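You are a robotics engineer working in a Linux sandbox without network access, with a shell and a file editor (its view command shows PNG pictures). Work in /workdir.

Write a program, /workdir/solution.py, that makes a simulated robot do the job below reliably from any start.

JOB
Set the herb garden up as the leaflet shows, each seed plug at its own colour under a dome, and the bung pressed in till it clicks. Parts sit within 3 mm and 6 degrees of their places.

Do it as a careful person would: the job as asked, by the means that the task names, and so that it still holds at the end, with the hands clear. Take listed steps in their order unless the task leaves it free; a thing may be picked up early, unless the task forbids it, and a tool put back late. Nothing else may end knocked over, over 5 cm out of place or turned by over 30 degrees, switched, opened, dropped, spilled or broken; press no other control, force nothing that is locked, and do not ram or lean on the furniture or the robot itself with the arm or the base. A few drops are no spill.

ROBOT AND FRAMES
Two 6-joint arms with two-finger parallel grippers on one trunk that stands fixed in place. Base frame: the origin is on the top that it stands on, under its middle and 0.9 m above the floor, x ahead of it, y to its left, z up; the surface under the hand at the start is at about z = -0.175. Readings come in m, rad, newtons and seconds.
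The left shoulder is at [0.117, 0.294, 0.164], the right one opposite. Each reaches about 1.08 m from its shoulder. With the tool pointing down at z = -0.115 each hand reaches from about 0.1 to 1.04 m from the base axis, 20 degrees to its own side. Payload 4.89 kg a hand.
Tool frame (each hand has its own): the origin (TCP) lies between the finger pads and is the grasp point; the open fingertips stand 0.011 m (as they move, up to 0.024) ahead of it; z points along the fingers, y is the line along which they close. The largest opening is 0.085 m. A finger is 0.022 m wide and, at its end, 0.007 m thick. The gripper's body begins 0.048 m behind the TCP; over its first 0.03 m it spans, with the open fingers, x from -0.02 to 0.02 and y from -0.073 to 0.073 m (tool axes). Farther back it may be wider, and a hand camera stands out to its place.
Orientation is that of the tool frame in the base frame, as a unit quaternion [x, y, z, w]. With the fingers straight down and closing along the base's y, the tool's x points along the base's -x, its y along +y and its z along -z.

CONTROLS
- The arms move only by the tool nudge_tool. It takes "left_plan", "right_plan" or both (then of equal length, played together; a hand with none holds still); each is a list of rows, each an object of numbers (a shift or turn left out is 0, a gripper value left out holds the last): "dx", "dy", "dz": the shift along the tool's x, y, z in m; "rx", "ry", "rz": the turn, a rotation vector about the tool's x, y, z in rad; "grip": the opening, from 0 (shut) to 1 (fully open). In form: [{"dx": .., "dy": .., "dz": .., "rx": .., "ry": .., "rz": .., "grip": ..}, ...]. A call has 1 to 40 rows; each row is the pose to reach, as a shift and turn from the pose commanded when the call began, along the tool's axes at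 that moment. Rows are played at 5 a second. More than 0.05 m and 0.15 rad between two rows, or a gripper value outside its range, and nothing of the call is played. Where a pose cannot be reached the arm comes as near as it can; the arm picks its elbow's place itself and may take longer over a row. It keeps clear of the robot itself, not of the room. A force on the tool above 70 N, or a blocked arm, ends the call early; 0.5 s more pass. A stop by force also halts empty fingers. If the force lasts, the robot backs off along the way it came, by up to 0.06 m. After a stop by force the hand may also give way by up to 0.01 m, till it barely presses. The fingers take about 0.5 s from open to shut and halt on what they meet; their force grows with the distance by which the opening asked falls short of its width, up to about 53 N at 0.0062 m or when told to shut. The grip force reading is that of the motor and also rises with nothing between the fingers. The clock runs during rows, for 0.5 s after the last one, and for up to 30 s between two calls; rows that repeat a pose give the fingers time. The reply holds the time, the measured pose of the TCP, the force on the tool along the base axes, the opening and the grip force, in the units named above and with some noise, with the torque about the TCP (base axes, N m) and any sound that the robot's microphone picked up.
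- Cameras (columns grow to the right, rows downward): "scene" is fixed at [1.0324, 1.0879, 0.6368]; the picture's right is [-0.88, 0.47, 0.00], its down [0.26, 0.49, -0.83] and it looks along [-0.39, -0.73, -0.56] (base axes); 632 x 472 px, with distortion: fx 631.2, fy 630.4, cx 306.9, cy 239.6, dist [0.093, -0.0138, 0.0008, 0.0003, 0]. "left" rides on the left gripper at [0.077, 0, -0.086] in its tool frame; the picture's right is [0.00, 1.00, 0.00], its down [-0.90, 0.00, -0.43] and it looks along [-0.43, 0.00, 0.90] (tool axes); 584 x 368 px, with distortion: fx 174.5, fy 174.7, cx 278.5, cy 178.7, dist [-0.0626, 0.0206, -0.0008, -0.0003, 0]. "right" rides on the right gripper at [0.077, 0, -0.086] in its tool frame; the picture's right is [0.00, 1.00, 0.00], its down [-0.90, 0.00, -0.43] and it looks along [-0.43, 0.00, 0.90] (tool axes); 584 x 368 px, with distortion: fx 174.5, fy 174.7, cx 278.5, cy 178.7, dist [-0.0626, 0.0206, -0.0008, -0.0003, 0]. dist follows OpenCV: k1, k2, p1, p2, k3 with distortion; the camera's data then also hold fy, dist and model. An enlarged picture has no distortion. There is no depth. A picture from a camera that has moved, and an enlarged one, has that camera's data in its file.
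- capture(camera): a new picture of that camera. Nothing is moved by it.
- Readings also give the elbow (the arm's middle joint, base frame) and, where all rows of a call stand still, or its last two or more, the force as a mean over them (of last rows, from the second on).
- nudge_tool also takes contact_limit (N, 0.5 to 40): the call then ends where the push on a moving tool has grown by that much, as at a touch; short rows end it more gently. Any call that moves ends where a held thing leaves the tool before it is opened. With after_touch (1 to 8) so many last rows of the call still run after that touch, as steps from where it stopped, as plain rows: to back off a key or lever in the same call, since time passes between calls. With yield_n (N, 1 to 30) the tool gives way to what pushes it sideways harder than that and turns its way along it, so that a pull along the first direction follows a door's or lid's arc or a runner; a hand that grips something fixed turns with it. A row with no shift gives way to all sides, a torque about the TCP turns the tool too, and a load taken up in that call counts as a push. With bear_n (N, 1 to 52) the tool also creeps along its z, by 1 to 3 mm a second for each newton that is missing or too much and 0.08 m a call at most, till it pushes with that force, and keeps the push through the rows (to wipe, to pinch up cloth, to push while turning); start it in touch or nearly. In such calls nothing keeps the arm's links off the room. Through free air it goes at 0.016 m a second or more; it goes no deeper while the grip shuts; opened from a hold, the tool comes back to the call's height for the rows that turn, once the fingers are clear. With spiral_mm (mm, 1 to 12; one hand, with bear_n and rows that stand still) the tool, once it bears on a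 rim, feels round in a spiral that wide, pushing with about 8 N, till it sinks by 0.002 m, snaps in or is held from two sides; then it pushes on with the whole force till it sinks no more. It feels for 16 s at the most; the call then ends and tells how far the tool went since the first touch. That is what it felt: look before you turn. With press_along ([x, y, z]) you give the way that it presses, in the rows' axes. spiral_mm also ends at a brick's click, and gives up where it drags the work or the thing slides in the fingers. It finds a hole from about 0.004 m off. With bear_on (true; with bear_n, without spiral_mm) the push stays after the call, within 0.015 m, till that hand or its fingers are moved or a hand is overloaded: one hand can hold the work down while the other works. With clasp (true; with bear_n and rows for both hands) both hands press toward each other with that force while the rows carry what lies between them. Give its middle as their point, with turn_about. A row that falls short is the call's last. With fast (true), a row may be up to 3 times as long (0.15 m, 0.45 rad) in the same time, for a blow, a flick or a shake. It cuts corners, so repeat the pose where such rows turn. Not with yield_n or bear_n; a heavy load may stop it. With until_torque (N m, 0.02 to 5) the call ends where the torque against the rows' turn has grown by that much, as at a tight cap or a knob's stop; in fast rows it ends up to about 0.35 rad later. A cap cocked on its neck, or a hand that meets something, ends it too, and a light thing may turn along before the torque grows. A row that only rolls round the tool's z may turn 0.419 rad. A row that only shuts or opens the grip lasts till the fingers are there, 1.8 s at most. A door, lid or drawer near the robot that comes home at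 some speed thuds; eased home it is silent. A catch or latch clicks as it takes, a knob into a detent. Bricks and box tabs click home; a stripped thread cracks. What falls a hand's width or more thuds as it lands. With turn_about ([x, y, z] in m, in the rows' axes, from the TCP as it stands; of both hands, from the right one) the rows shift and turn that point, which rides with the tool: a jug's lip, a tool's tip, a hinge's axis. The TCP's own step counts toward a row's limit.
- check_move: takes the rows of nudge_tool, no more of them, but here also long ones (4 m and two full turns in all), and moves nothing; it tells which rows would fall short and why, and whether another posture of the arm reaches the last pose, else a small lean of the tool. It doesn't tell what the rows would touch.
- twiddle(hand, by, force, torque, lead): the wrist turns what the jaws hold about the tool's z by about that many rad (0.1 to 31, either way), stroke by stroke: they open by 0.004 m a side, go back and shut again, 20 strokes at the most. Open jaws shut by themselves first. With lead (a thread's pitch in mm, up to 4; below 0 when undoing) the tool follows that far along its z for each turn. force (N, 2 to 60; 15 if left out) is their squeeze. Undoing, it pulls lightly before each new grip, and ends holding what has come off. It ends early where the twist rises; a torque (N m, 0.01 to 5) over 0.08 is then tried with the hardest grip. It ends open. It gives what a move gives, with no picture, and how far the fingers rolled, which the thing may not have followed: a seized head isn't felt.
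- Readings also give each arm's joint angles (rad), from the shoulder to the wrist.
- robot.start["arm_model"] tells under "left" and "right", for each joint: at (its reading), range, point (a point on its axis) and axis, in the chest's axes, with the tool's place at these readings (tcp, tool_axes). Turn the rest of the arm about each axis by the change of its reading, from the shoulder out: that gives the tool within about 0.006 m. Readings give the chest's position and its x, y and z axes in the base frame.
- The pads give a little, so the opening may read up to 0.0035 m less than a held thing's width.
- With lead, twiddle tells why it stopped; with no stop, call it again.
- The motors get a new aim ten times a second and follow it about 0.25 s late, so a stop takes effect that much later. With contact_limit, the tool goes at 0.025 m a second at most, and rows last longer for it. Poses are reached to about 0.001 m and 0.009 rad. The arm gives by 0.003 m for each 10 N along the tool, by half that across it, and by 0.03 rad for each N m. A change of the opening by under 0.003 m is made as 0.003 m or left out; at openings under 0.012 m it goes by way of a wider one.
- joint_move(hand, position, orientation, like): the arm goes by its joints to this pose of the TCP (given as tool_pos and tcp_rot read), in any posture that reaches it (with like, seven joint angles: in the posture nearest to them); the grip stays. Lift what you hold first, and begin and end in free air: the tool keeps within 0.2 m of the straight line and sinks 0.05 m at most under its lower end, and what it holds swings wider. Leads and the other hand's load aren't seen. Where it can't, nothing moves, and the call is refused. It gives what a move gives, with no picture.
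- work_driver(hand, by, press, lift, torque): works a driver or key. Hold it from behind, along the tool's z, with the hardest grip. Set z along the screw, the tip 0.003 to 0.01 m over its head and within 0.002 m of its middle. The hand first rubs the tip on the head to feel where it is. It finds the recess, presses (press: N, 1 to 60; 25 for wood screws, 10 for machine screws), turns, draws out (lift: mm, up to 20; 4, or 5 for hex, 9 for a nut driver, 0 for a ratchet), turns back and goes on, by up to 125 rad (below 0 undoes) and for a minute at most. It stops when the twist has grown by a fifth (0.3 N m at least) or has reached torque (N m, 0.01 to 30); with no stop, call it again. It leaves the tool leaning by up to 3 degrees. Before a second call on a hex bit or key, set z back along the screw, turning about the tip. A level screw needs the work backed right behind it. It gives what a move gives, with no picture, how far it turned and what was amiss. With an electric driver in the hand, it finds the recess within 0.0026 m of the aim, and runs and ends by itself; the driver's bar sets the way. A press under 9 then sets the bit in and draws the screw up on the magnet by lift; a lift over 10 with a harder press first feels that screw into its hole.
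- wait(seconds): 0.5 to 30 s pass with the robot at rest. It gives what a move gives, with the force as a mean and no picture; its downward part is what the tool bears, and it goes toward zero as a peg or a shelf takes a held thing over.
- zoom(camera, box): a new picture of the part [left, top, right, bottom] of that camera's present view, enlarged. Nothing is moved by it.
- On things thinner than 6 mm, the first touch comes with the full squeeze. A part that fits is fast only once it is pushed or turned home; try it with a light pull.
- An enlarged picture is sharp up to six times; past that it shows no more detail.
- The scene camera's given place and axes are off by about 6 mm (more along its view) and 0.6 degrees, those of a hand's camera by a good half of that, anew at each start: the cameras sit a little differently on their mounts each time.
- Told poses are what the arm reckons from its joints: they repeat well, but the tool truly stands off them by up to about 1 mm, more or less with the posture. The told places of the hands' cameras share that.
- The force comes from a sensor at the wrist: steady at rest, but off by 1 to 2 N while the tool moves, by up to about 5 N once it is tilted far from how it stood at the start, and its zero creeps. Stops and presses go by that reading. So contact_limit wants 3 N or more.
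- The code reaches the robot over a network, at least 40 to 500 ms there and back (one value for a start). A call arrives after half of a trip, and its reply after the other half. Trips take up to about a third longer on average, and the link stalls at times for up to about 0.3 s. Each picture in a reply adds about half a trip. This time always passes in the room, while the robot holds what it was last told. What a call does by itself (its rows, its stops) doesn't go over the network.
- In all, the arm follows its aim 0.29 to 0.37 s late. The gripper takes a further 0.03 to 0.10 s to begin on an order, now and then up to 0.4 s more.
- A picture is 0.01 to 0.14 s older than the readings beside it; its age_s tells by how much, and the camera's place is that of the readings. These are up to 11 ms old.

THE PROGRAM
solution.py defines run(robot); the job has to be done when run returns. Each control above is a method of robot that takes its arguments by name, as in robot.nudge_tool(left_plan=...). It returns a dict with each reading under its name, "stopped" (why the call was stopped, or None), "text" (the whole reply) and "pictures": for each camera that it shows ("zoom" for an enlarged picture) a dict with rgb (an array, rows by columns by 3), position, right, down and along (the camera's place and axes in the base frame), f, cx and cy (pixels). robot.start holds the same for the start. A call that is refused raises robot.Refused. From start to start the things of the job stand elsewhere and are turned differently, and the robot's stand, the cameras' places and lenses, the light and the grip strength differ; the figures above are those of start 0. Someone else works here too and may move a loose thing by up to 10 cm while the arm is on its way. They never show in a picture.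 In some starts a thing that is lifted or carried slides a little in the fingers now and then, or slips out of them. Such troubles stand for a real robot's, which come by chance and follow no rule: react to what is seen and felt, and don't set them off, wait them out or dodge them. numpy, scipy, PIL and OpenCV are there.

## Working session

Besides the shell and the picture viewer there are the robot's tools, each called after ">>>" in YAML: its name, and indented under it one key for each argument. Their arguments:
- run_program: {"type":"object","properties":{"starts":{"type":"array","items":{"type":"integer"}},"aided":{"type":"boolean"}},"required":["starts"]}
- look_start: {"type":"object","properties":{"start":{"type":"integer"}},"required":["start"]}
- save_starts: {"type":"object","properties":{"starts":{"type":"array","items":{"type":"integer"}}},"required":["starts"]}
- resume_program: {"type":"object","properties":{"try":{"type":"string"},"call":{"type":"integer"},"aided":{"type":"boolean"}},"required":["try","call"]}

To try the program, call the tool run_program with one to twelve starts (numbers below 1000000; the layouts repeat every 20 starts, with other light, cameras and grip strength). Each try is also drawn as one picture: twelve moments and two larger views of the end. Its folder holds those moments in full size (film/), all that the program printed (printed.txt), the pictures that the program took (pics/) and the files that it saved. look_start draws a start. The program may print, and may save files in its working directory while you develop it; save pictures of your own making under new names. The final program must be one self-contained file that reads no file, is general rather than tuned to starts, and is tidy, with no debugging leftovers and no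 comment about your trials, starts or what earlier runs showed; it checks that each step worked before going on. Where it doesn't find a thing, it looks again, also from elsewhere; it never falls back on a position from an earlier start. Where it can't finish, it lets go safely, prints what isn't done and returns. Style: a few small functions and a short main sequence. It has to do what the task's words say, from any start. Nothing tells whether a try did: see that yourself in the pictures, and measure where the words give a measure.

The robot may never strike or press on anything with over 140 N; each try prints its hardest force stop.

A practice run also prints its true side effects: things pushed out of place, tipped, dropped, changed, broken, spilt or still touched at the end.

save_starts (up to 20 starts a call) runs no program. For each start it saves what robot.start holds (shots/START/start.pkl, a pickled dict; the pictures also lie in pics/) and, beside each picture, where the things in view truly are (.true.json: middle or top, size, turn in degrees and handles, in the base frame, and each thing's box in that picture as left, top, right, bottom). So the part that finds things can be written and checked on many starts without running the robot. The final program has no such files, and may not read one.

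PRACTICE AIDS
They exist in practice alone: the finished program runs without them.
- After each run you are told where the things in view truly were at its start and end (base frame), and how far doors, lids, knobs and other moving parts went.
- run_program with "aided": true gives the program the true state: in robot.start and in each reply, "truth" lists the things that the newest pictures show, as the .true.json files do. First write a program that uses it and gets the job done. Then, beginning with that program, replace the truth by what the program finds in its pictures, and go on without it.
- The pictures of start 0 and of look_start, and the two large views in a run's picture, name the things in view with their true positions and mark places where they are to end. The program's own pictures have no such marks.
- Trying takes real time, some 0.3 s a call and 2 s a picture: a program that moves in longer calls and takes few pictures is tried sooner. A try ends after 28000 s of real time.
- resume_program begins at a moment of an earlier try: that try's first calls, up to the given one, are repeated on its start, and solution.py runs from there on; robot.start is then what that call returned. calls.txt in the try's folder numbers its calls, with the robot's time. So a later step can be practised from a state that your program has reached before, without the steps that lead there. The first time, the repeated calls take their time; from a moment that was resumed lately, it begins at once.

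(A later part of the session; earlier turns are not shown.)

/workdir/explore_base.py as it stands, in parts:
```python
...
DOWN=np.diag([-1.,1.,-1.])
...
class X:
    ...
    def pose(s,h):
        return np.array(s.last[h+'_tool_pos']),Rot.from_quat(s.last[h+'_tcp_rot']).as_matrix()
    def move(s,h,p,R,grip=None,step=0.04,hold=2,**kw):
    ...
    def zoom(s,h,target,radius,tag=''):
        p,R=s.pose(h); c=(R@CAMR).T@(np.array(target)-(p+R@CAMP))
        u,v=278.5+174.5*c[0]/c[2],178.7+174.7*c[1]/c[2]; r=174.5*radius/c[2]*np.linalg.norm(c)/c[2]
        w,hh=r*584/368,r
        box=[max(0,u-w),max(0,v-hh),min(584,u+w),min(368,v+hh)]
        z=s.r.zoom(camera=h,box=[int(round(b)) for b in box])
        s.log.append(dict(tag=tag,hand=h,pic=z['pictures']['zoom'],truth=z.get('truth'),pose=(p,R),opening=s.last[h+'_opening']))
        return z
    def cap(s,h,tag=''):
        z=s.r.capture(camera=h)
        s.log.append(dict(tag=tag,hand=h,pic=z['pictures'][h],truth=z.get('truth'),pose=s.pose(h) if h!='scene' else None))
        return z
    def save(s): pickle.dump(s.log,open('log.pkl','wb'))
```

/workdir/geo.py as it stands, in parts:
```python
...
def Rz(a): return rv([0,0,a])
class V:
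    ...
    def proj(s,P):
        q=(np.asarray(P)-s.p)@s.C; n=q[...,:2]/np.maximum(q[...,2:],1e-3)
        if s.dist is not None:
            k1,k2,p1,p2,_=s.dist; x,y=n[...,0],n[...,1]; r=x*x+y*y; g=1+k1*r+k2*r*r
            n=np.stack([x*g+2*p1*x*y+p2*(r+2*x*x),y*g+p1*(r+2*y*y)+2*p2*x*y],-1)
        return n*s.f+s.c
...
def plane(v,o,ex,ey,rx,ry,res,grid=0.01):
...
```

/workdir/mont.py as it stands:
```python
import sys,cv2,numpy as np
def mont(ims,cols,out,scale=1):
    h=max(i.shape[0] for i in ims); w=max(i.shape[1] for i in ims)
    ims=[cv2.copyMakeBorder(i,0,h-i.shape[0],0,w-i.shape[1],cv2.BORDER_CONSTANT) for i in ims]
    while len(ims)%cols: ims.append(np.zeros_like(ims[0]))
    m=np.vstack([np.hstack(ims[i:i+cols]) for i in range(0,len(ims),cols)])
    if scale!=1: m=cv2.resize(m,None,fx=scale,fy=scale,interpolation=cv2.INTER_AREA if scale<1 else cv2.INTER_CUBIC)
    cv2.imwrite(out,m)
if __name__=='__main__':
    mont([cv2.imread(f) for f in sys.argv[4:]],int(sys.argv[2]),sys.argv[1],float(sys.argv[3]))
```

View /workdir/v/a.png

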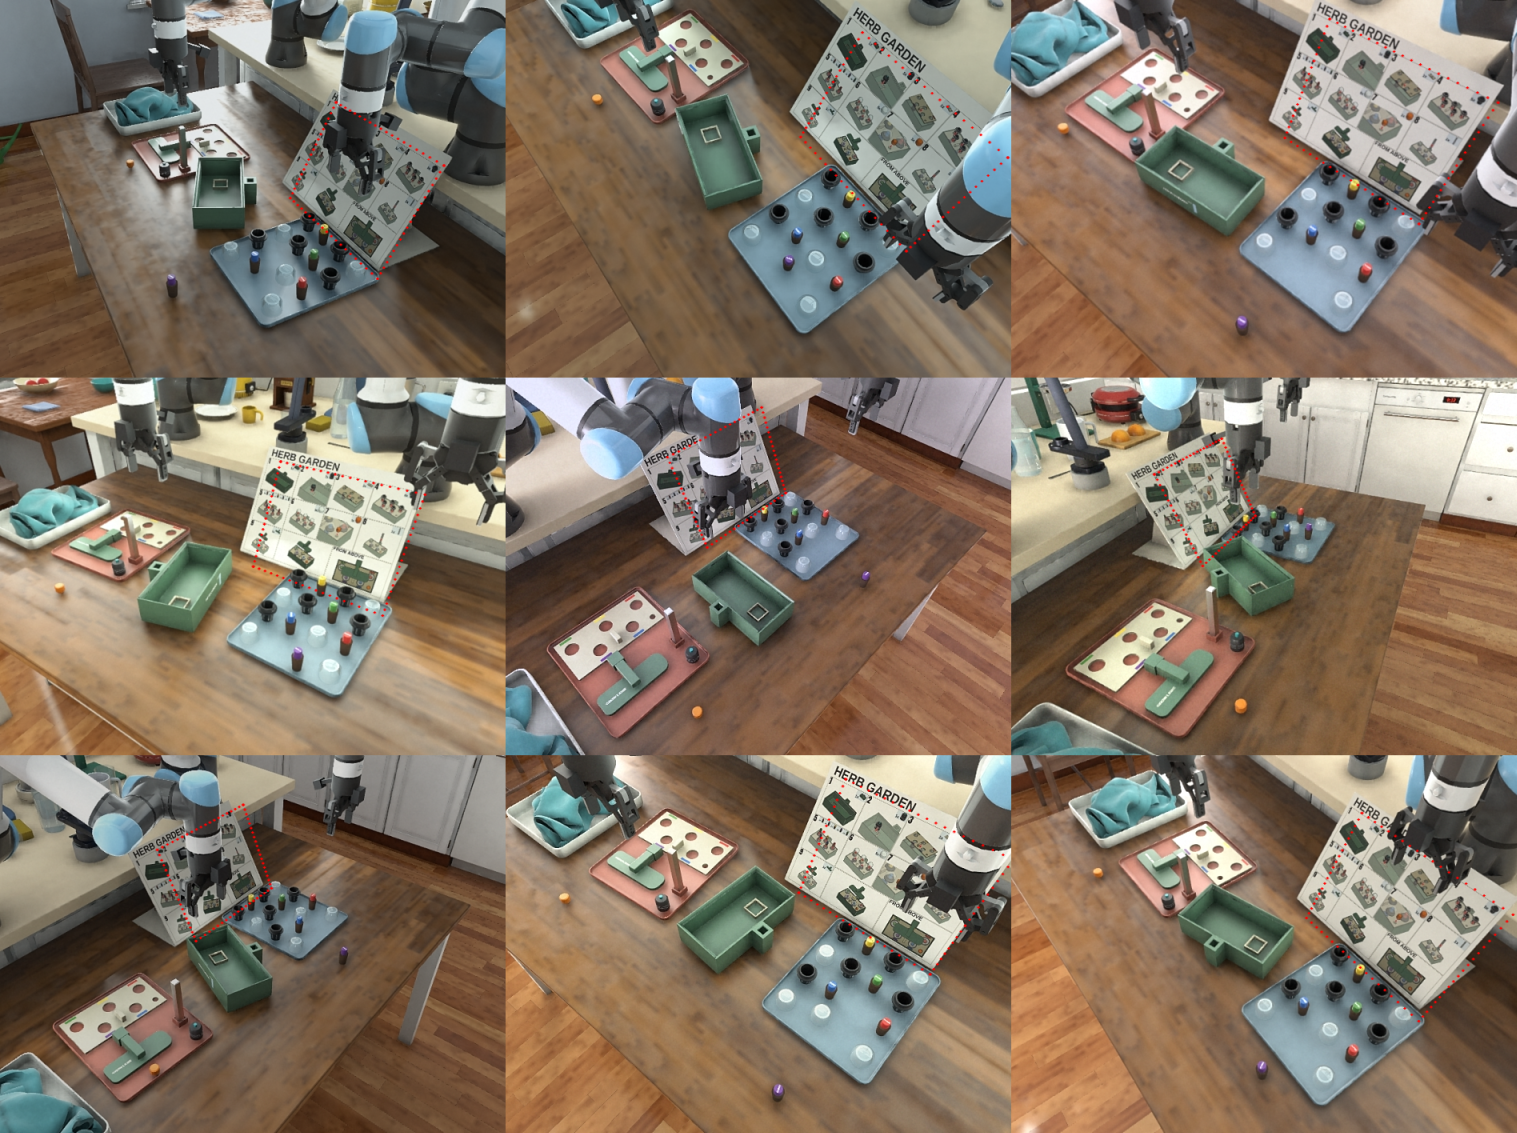

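```bash
cd /workdir; cat > armtest.py <<'EOF'
from geo import *
def posture(base,side,p,R):
    """side=+1 left, -1 right. returns joints points and roll"""
    up=np.array([0,0,1.]); W=p-0.242*R[:,2]; d=W-base
    a=np.arctan2(d[1],d[0])+side*np.arcsin(0.1333/np.hypot(d[0],d[1]))
    out=np.array([np.cos(a),np.sin(a),0]); n=side*np.array([np.sin(a),-np.cos(a),0])
    link=side*np.cross(R[:,2],n); link/=np.linalg.norm(link)
    W1=W-0.1*link; r,h=(W1-base)@out,W1[2]-base[2]; D=np.hypot(r,h)
    e=np.arctan2(h,r)+np.arccos((D*D+.425**2-.392**2)/(2*D*.425))
    el=base+.425*(np.cos(e)*out+np.sin(e)*up)
    roll=np.arctan2(link@R[:,1],-link@R[:,0])
    return dict(a=a,n=n,W=W,W1=W1,el=el,roll=roll,link=link)
def spheres(base,side,p,R,op=0.085):
    q=posture(base,side,p,R); n=q['n']; F=q['W1']-0.127*n
    caps=[(base-[0,0,.16],base,.065),(base,base+.15*n,.062),(base+.138*n,q['el']+.138*n,.058),(q['el']+.15*n,q['el'],.06),(q['el']+.007*n,F,.042),(F-.02*n,q['W1']+.012*n,.042),(q['W1']-.012*q['link'],q['W'],.042),(q['W']-.012*R[:,2],p-.09*R[:,2],.042),(p+R@[.04,0,-.11],p+R@[.08,0,-.098],.03)]
    return caps,q
if __name__=='__main__':
  ims=[]
  for i in (0,15,12,11):
    d=pickle.load(open(f'shots/{i}/start.pkl','rb')); v=V(d['pictures']['scene']); im=v.rgb[...,::-1].copy()
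    for h,s in(('left',1),('right',-1)):
        caps,q=spheres(np.array([.06,.42*s,.164]),s,np.array(d[h+'_tool_pos']),Rot.from_quat(d[h+'_tcp_rot']).as_matrix())
        print(h,q['a'].round(3),q['roll'].round(3),(q['el']+0.007*q['n']).round(3),d[h+'_joint angles'],d[h+'_elbow'])
        for a,b,r in caps:
            for t in np.linspace(0,1,4):
                P=a+t*(b-a); z=(P-v.p)@v.C[:,2]; u=v.proj(P)
                if z>.1 and abs(u).max()<900: cv2.circle(im,tuple(int(k) for k in u),int(r/z*v.f[0]),(0,0,255),1)
    ims.append(im)
  mont(ims,2,'v/a.png',1.2)
EOF
python3 armtest.py; python3 - <<'EOF'
from geo import *
import json
for i in range(20):
    d=pickle.load(open(f'shots/{i}/start.pkl','rb'))
    T=json.load(open(f'shots/{i}/pics/000_scene.true.json'))['things'][0]
    s=''
    for h in('left','right'):
        v=V(d['pictures'][h]); g=v.rgb[335:365,240:320].reshape(-1,3).mean(0)
        u=v.proj(np.array(T['centre'])+Rz(np.radians(T['yaw']))@[0.03,-0.017,0.0]).astype(int)
        t=v.rgb[max(0,u[1]-2):u[1]+3,max(0,u[0]-2):u[0]+3].reshape(-1,3).mean(0) if 0<u[0]<584 and 0<u[1]<368 else np.ones(3)
        s+=f' | grip {g.round()} {(g/g[1]).round(2)} tank {t.round()} {(t/t[1]).round(2)}'
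    print(i,s)
EOF
```

```text
left 0.425 -2.716 [0.205 0.478 0.56 ] [-0.428, -0.061, 0.0, 2.248, 2.187, 1.571, -0.428] [0.0389, 0.4031, 0.588]
right 0.377 -2.765 [ 0.397 -0.279  0.381] [0.375, 0.504, 0.0, 1.527, 2.032, 1.571, 0.375] [0.2479, -0.3379, 0.5358]
left 0.172 -2.965 [0.309 0.456 0.507] [-0.175, 0.211, 0.0, 1.946, 2.159, 1.573, -0.176] [0.149, 0.4289, 0.58]
right 0.249 -2.893 [ 0.418 -0.322  0.372] [0.248, 0.478, 0.0, 1.457, 1.937, 1.571, 0.248] [0.2478, -0.3649, 0.5409]
left 0.294 -2.847 [0.3   0.486 0.508] [-0.297, 0.206, 0.0, 1.955, 2.161, 1.571, -0.295] [0.145, 0.4391, 0.58]
right 0.387 -2.753 [ 0.344 -0.297  0.455] [0.386, 0.367, 0.0, 1.737, 2.101, 1.569, 0.387] [0.199, -0.356, 0.5611]
left -0.44 2.699 [0.262 0.317 0.524] [0.44, 0.051, 0.0, 1.529, 1.581, 1.571, 0.44] [0.076, 0.4039, 0.5881]
right -0.076 3.066 [ 0.276 -0.429  0.53 ] [-0.079, 0.038, 0.0, 1.623, 1.662, 1.571, -0.079] [0.0771, -0.4139, 0.5891]
0  | grip [81. 88. 88.] [0.93 1.   1.01] tank [ 86. 124. 103.] [0.69 1.   0.83] | grip [52. 55. 56.] [0.95 1.   1.01] tank [71. 98. 83.] [0.72 1.   0.84]
1  | grip [91. 94. 93.] [0.97 1.   0.99] tank [ 92. 125. 103.] [0.74 1.   0.83] | grip [115. 123. 124.] [0.94 1.   1.01] tank [106. 147. 124.] [0.72 1.   0.84]
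2  | grip [81. 79. 78.] [1.03 1.   0.99] tank [ 94. 123. 100.] [0.76 1.   0.81] | grip [89. 91. 90.] [0.98 1.   0.99] tank [106. 143. 118.] [0.74 1.   0.82]
3  | grip [75. 81. 84.] [0.92 1.   1.04] tank [62. 92. 77.] [0.67 1.   0.84] | grip [87. 91. 94.] [0.96 1.   1.03] tank [ 91. 124. 107.] [0.73 1.   0.86]
4  | grip [34. 36. 37.] [0.94 1.   1.01] tank [ 82. 121. 106.] [0.68 1.   0.88] | grip [41. 46. 48.] [0.89 1.   1.05] tank [ 99. 148. 138.] [0.67 1.   0.93]
5  | grip [28. 28. 27.] [0.99 1.   0.95] tank [49. 71. 58.] [0.69 1.   0.81] | grip [38. 37. 34.] [1.02 1.   0.93] tank [ 78. 104.  84.] [0.76 1.   0.81]
6  | grip [41. 40. 34.] [1.04 1.   0.86] tank [ 79. 109.  82.] [0.72 1.   0.75] | grip [49. 48. 43.] [1.03 1.   0.89] tank [118. 154. 122.] [0.77 1.   0.79]
7  | grip [32. 34. 31.] [0.96 1.   0.91] tank [50. 75. 58.] [0.67 1.   0.77] | grip [40. 39. 35.] [1.04 1.   0.91] tank [ 86. 110.  88.] [0.78 1.   0.8 ]
8  | grip [30. 29. 26.] [1.06 1.   0.91] tank [1. 1. 1.] [1. 1. 1.] | grip [33. 32. 30.] [1.02 1.   0.95] tank [74. 99. 83.] [0.75 1.   0.84]
9  | grip [86. 87. 82.] [0.99 1.   0.95] tank [ 85. 117.  91.] [0.73 1.   0.77] | grip [85. 87. 86.] [0.98 1.   0.99] tank [132. 167. 145.] [0.79 1.   0.87]
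10  | grip [40. 38. 35.] [1.05 1.   0.91] tank [72. 96. 77.] [0.75 1.   0.8 ] | grip [41. 43. 41.] [0.96 1.   0.97] tank [ 81. 112.  95.] [0.72 1.   0.84]
11  | grip [52. 50. 47.] [1.05 1.   0.95] tank [115. 154. 126.] [0.75 1.   0.82] | grip [46. 45. 43.] [1.01 1.   0.95] tank [1. 1. 1.] [1. 1. 1.]
12  | grip [34. 33. 31.] [1.03 1.   0.94] tank [70. 96. 79.] [0.72 1.   0.82] | grip [29. 28. 26.] [1.04 1.   0.94] tank [ 81. 107.  90.] [0.76 1.   0.84]
13  | grip [78. 85. 84.] [0.92 1.   0.99] tank [ 77. 112.  92.] [0.69 1.   0.82] | grip [104. 106. 103.] [0.98 1.   0.97] tank [111. 146. 120.] [0.77 1.   0.82]
14  | grip [79. 83. 83.] [0.96 1.   1.01] tank [ 98. 136. 114.] [0.72 1.   0.84] | grip [ 98. 102. 103.] [0.96 1.   1.01] tank [117. 157. 135.] [0.75 1.   0.86]
15  | grip [112. 117. 113.] [0.96 1.   0.97] tank [105. 147. 118.] [0.71 1.   0.81] | grip [107. 110. 105.] [0.97 1.   0.96] tank [110. 146. 119.] [0.76 1.   0.81]
16  | grip [35. 34. 30.] [1.05 1.   0.88] tank [61. 83. 64.] [0.74 1.   0.77] | grip [40. 38. 34.] [1.04 1.   0.88] tank [72. 94. 74.] [0.77 1.   0.79]
17  | grip [36. 34. 31.] [1.06 1.   0.9 ] tank [72. 91. 73.] [0.79 1.   0.8 ] | grip [47. 46. 44.] [1.02 1.   0.95] tank [ 86. 110.  93.] [0.78 1.   0.85]
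18  | grip [70. 76. 76.] [0.93 1.   1.  ] tank [ 78. 111.  93.] [0.71 1.   0.84] | grip [68. 71. 71.] [0.96 1.   1.  ] tank [ 96. 129. 110.] [0.75 1.   0.85]
19  | grip [42. 42. 41.] [1.01 1.   0.98] tank [ 82. 115. 100.] [0.72 1.   0.87] | grip [34. 33. 33.] [1.03 1.   0.99] tank [71. 93. 81.] [0.76 1.   0.88]
```

View /workdir/v/a.png

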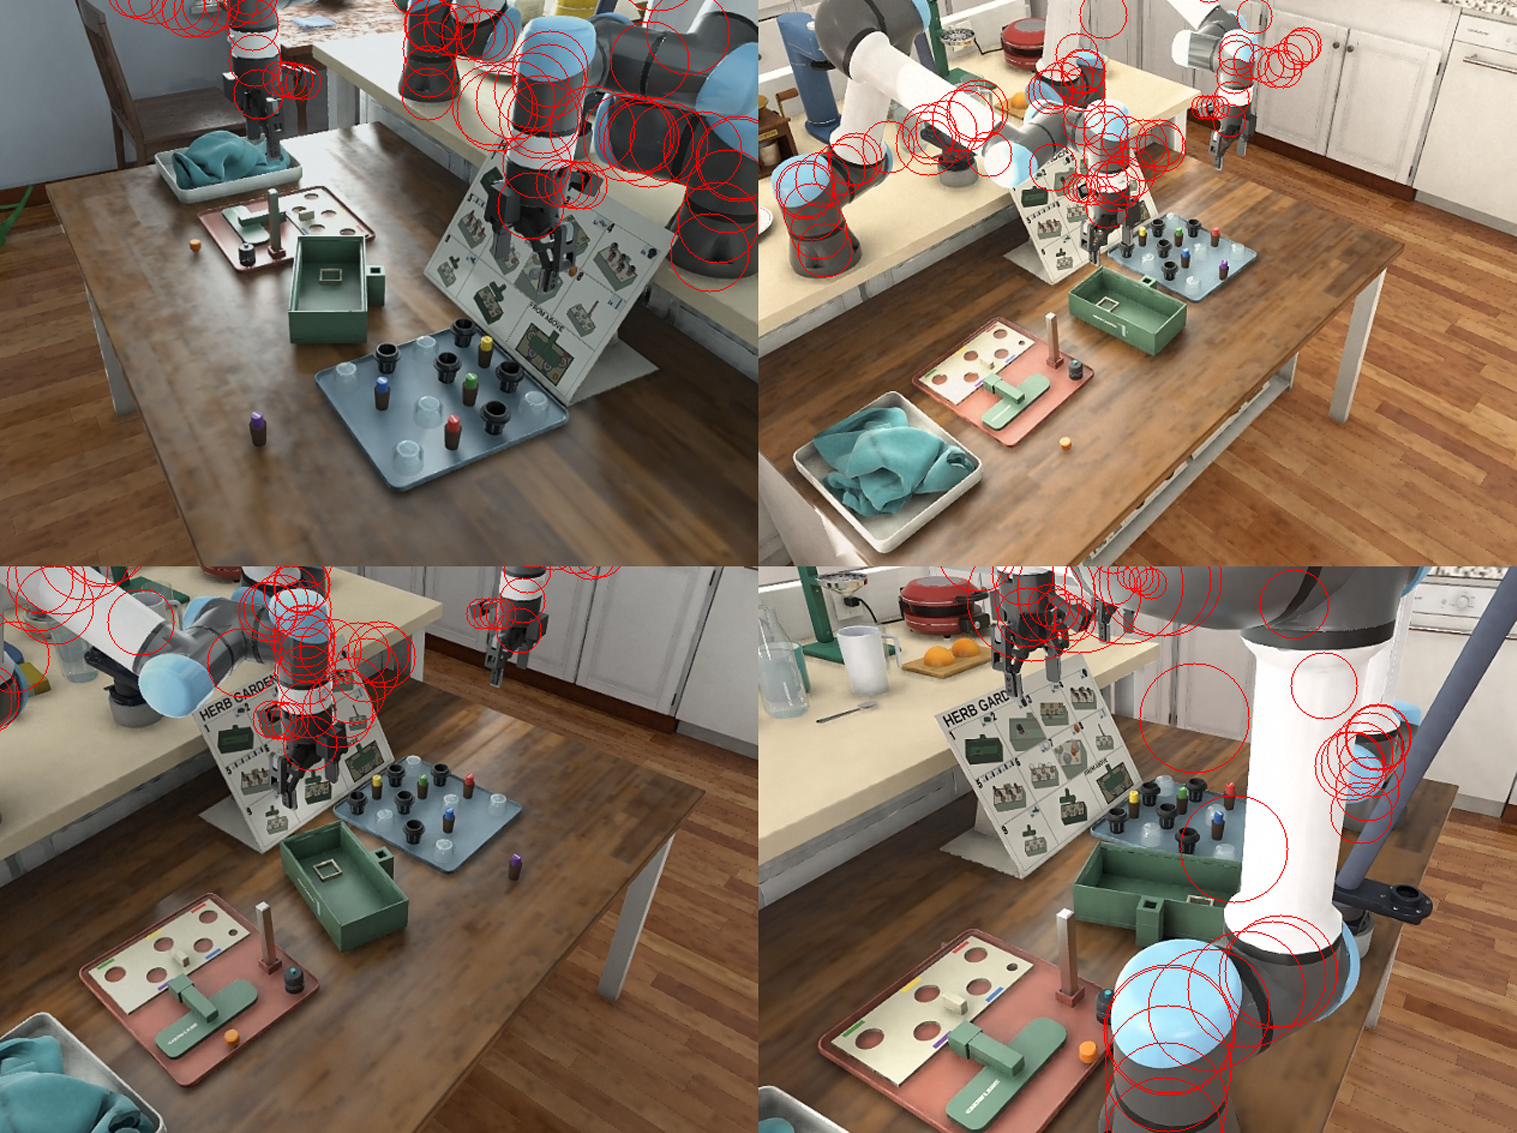

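```bash
cd /workdir; sed -i 's/link=side\*np.cross(R\[:,2\],n)/link=side*np.cross(n,R[:,2])/; s/for i in (0,15,12,11)/for i in (0,12)/; s/v\/a.png.,1.2/v\/a.png'"'"',1.3/' armtest.py; python3 armtest.py
```

```text
left 0.425 0.425 [0.039 0.403 0.588] [-0.428, -0.061, 0.0, 2.248, 2.187, 1.571, -0.428] [0.0389, 0.4031, 0.588]
right 0.377 0.377 [ 0.248 -0.338  0.536] [0.375, 0.504, 0.0, 1.527, 2.032, 1.571, 0.375] [0.2479, -0.3379, 0.5358]
left 0.294 0.294 [0.145 0.439 0.58 ] [-0.297, 0.206, 0.0, 1.955, 2.161, 1.571, -0.295] [0.145, 0.4391, 0.58]
right 0.387 0.389 [ 0.199 -0.356  0.561] [0.386, 0.367, 0.0, 1.737, 2.101, 1.569, 0.387] [0.199, -0.356, 0.5611]
```

View /workdir/v/a.png

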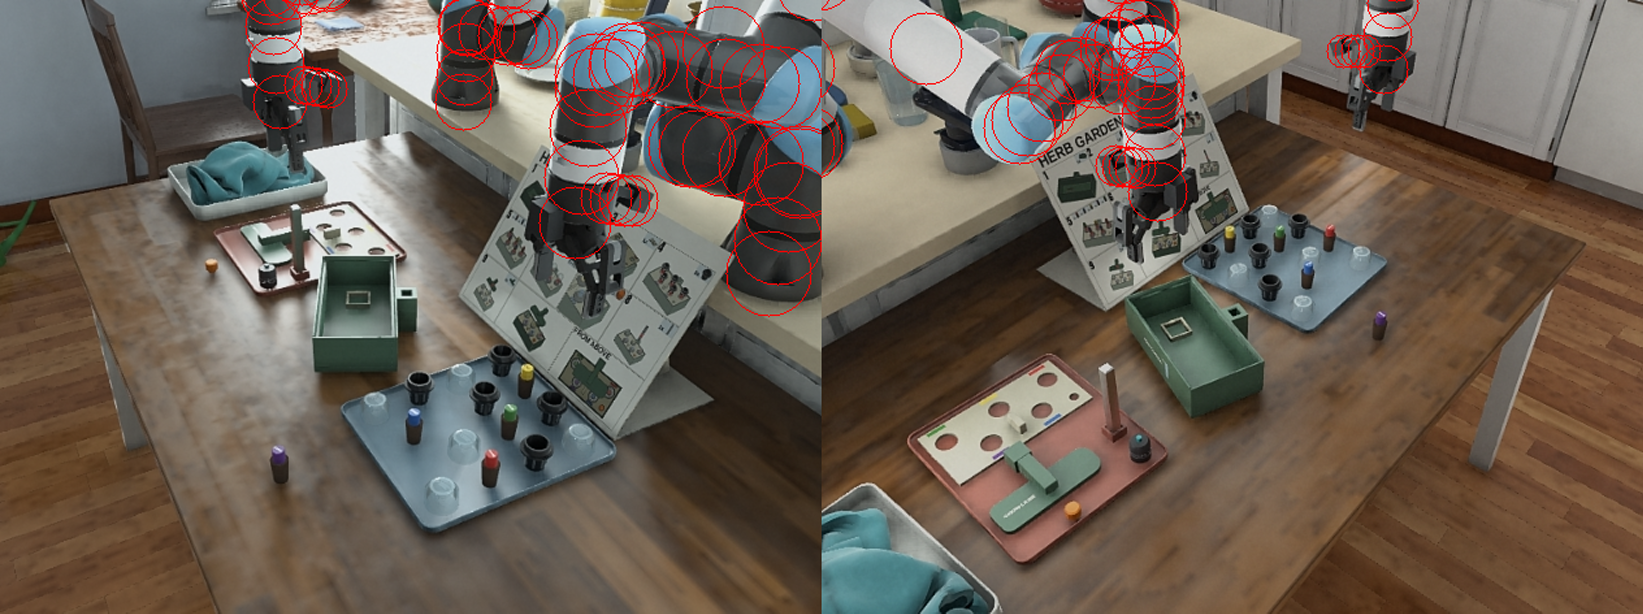

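```bash
cd /workdir; cat explore_base.py > solution.py; cat >> solution.py <<'EOF'
def szoom(x,T,rad,tag):
    p=x.r.start['pictures']['scene']; C=np.array([p['right'],p['down'],p['along']]).T; c=C.T@(np.array(T)-p['position'])
    u,v=p['cx']+p['f']*c[0]/c[2],p['cy']+p['f']*c[1]/c[2]; r=p['f']*rad/c[2]
    z=x.r.zoom(camera='scene',box=[int(k) for k in (max(0,u-r*1.34),max(0,v-r),min(632,u+r*1.34),min(472,v+r))])
    x.log.append(dict(tag=tag,pic=z['pictures']['zoom'],pose=x.pose('right'),opening=x.last['right_opening']))
def run(robot):
    x=X(robot)
    P=np.array([0.76,0.0,-0.08]); d=robot.start['pictures']['scene']['position']-P; az=np.arctan2(d[1],d[0])
    x.move('right',P+[0,0,.15],Rz(az)@DOWN)
    for yaw,g in ((az,1),(az,0.5),(az,0.0),(az-np.pi/2,1)):
        x.move('right',P,Rz(yaw)@DOWN,grip=g,hold=5); szoom(x,P+[0,0,.07],0.11,'g'); x.cap('right','fingers')
    for g in (1,0.7,0.5,0.3,0.15,0):
        x.move('right',[0.76,0,-0.145],DOWN,grip=g,hold=5)
        r=robot.nudge_tool(right_plan=[{'dz':0.001*i} for i in range(1,25)],contact_limit=4); x.last=r
        print(g,r['right_opening'],r['right_tool_pos'],r['right_wrist_force'],r['stopped'],[k for k in r if not k.startswith(('left','right','chest'))])
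        w=robot.wait(seconds=0.5); x.last=w; print('   ',w['right_tool_pos'],w['right_wrist_force'])
        x.move('right',[0.76,0,-0.145],DOWN)
    for rows in ([{'dx':0.1,'dz':-0.2}],[{'dz':-0.3},{'dx':0.55,'dy':-0.35,'dz':-0.3}],[{'dz':-0.3},{'dz':-0.3,'dx':0.28,'dy':0.45}],[{'dz':-0.3},{'dz':-0.3,'dx':0.7,'dy':0.0}],[{'rz':3.0},{'rz':4.0}]):
        c=robot.check_move(right_plan=rows); print({k:v for k,v in c.items() if k not in('truth',)})
    x.save()
EOF
```

```text
(no output)
```

>>> run_program:
  starts: [0]
  aided: true

```text
start 0: the program ran to its end; ended at 59 s after 42 calls; force stops 0; side effects: none; picture: runs/006_start0/film.png
truly, at the start (base frame, m): herb garden tank middle [0.534, 0.047, -0.14], turned 63.0 degrees; little water pump middle [0.637, -0.155, -0.149], turned 90.0 degrees; planting deck middle [0.435, -0.255, -0.158], turned 90.0 degrees; black net cup middle [0.404, 0.259, -0.15], turned 90.0 degrees; basil seed plug middle [0.478, 0.387, -0.144], turned 90.0 degrees; clear sprouting dome middle [0.404, 0.451, -0.154], turned 90.0 degrees; black net cup middle [0.404, 0.387, -0.15], turned 90.0 degrees; chive seed plug middle [0.794, 0.311, -0.148], turned 115.0 degrees; clear sprouting dome middle [0.478, 0.259, -0.154], turned 90.0 degrees; black net cup middle [0.478, 0.323, -0.15], turned 90.0 degrees; dill seed plug middle [0.404, 0.323, -0.144], turned 90.0 degrees; clear sprouting dome middle [0.552, 0.387, -0.154], turned 90.0 degrees; black net cup middle [0.478, 0.451, -0.15], turned 90.0 degrees; mint seed plug middle [0.602, 0.333, -0.144], turned 104.0 degrees; clear sprouting dome middle [0.626, 0.259, -0.154], turned 90.0 degrees; black net cup middle [0.552, 0.259, -0.15], turned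 90.0 degrees
truly, at the end (base frame, m): herb garden tank middle [0.534, 0.047, -0.14], turned 63.0 degrees; little water pump middle [0.637, -0.155, -0.149], turned 90.0 degrees; planting deck middle [0.435, -0.255, -0.158], turned 90.0 degrees; black net cup middle [0.404, 0.259, -0.15], turned 90.0 degrees; basil seed plug middle [0.478, 0.387, -0.144], turned 90.0 degrees; clear sprouting dome middle [0.404, 0.451, -0.154], turned 90.0 degrees; black net cup middle [0.404, 0.387, -0.15], turned 90.0 degrees; chive seed plug middle [0.794, 0.311, -0.148], turned 115.0 degrees; clear sprouting dome middle [0.478, 0.259, -0.154], turned 90.0 degrees; black net cup middle [0.478, 0.323, -0.15], turned 90.0 degrees; dill seed plug middle [0.404, 0.323, -0.144], turned 90.0 degrees; clear sprouting dome middle [0.552, 0.387, -0.154], turned 90.0 degrees; black net cup middle [0.478, 0.451, -0.15], turned 90.0 degrees; mint seed plug middle [0.602, 0.333, -0.144], turned 104.0 degrees; clear sprouting dome middle [0.626, 0.259, -0.154], turned 90.0 degrees; black net cup middle [0.552, 0.259, -0.15], turned 90.0 degrees
11  0.  ] q [0.375, 1.166, 0.0, 1.047, 2.213, 1.571, 0.375] F [0.4, 1.0, -0.1] open 0.0 42.7 None []
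0 0.0 [0.7598, 0.0003, -0.1509] [0.3, 0.2, 0.8] stopped in row 10 (right hand): the force on the tool changed by as much as was asked; the commanded pose now lies on the row's line, as far along as the tool got ['stopped', 'text', 't', 'stopped in row 10 (right hand)', 'truth', 'pictures']
    [0.7598, 0.0003, -0.1509] [0.3, 0.6, 0.4]
right err mm [-0.5  0.3  0.1] deg [ 0.   -0.11  0.  ] q [0.375, 1.166, 0.0, 1.045, 2.213, 1.571, 0.375] F [0.2, 1.2, 0.0] open 0.0 42.6 None []
{'stopped': None, 'text': 'every row is in reach', 'every row is in reach': '', 'pictures': {}}
{'stopped': None, 'text': "right hand would fall short: row 2 (row 2: the arm would meet the robot's body; short by 0.007 m and 0.0 rad; no clear posture reaches the last pose from here; it does with the tool turned by [-0.262, 0.0, 0.0] rad about the base axes)", 'right hand would fall short': "row 2 (row 2: the arm would meet the robot's body; short by 0.007 m and 0.0 rad; no clear posture reaches the last pose from here; it does with the tool turned by [-0.262, 0.0, 0.0] rad about the base axes)", 'pictures': {}}
{'stopped': None, 'text': 'right hand would fall short: row 2 (row 2: joint 3 at its end (1 is at the shoulder); short by 0.153 m and 0.0 rad; no clear posture reaches the last pose from here)', 'right hand would fall short': 'row 2 (row 2: joint 3 at its end (1 is at the shoulder); short by 0.153 m and 0.0 rad; no clear posture reaches the last pose from here)', 'pictures': {}}
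{'stopped': None, 'text': "right hand would fall short: row 2 (row 2: the arm would meet the robot's body; short by 0.016 m and 0.0 rad; no clear posture reaches the last pose from here; it does with the tool turned by [-0.192, 0.192, 0.0] rad about the base axes)", 'right hand would fall short': "row 2 (row 2: the arm would meet the robot's body; short by 0.016 m and 0.0 rad; no clear posture reaches the last pose from here; it does with the tool turned by [-0.192, 0.192, 0.0] rad about the base axes)", 'pictures': {}}
{'stopped': None, 'text': 'right hand would fall short: row 1, 2 (row 1: joint 6 at its end (1 is at the shoulder); short by 0.001 m and 0.314 rad; another posture of the arm reaches the last pose)', 'right hand would fall short': 'row 1, 2 (row 1: joint 6 at its end (1 is at the shoulder); short by 0.001 m and 0.314 rad; another posture of the arm reaches the last pose)', 'pictures': {}}
```

```bash
cd /workdir; grep -v "err mm\|would fall" runs/006_start0/printed.txt | cut -c1-70; grep "err mm" runs/006_start0/printed.txt | sed -n 2,5p| cut -c100-; cat > m7.py <<'EOF'
from geo import *
L=pickle.load(open('runs/006_start0/log.pkl','rb')); ims=[]
for k,l in enumerate([l for l in L if l['tag']=='g']):
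    v=V(l['pic']); p,R=l['pose']; ex=R[:,1] if k<3 else R[:,0]
    ims.append(plane(v,p,ex,-R[:,2],(-0.12,0.12),(-0.04,0.19),0.0005))
ims.append(L[3]['pic']['rgb'][...,::-1][:,52:532]);ims.append(L[5]['pic']['rgb'][...,::-1][:,52:532])
mont(ims,3,'v/a.png')
EOF
python3 m7.py
```

```text
1 0.0848 [0.7602, 0.0001, -0.1639] [0.0, 0.4, 1.3] stopped in row 22 (
    [0.7602, 0.0001, -0.1639] [0.2, 0.4, 1.2]
0.7 0.06 [0.7599, -0.0003, -0.1557] [0.4, 0.1, 0.5] stopped in row 15 
    [0.7599, -0.0002, -0.1557] [0.4, 0.6, 0.1]
0.5 0.0428 [0.7603, 0.0001, -0.1526] [0.4, 0.4, 0.2] stopped in row 11
    [0.7603, 0.0001, -0.1526] [0.2, 0.6, -0.2]
0.3 0.026 [0.7598, -0.0006, -0.1511] [0.8, 0.9, 0.8] stopped in row 10
    [0.7598, -0.0006, -0.1511] [0.7, 0.9, 0.7]
0.15 0.0128 [0.7605, 0.0005, -0.1504] [-0.2, 0.2, -0.1] stopped in row
    [0.7606, 0.0005, -0.1504] [0.3, 0.4, -0.6]
0 0.0 [0.7598, 0.0003, -0.1509] [0.3, 0.2, 0.8] stopped in row 10 (rig
    [0.7598, 0.0003, -0.1509] [0.3, 0.6, 0.4]
{'stopped': None, 'text': 'every row is in reach', 'every row is in re
F [0.6, 1.1, 0.2] open 0.0852 0.0 None []
1] F [-0.1, 0.4, -0.4] open 0.0423 0.0 None []
.946] F [0.6, 1.0, 0.3] open 0.0 35.9 None []
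621] F [0.6, 1.0, 0.1] open 0.0848 0.0 None []
```

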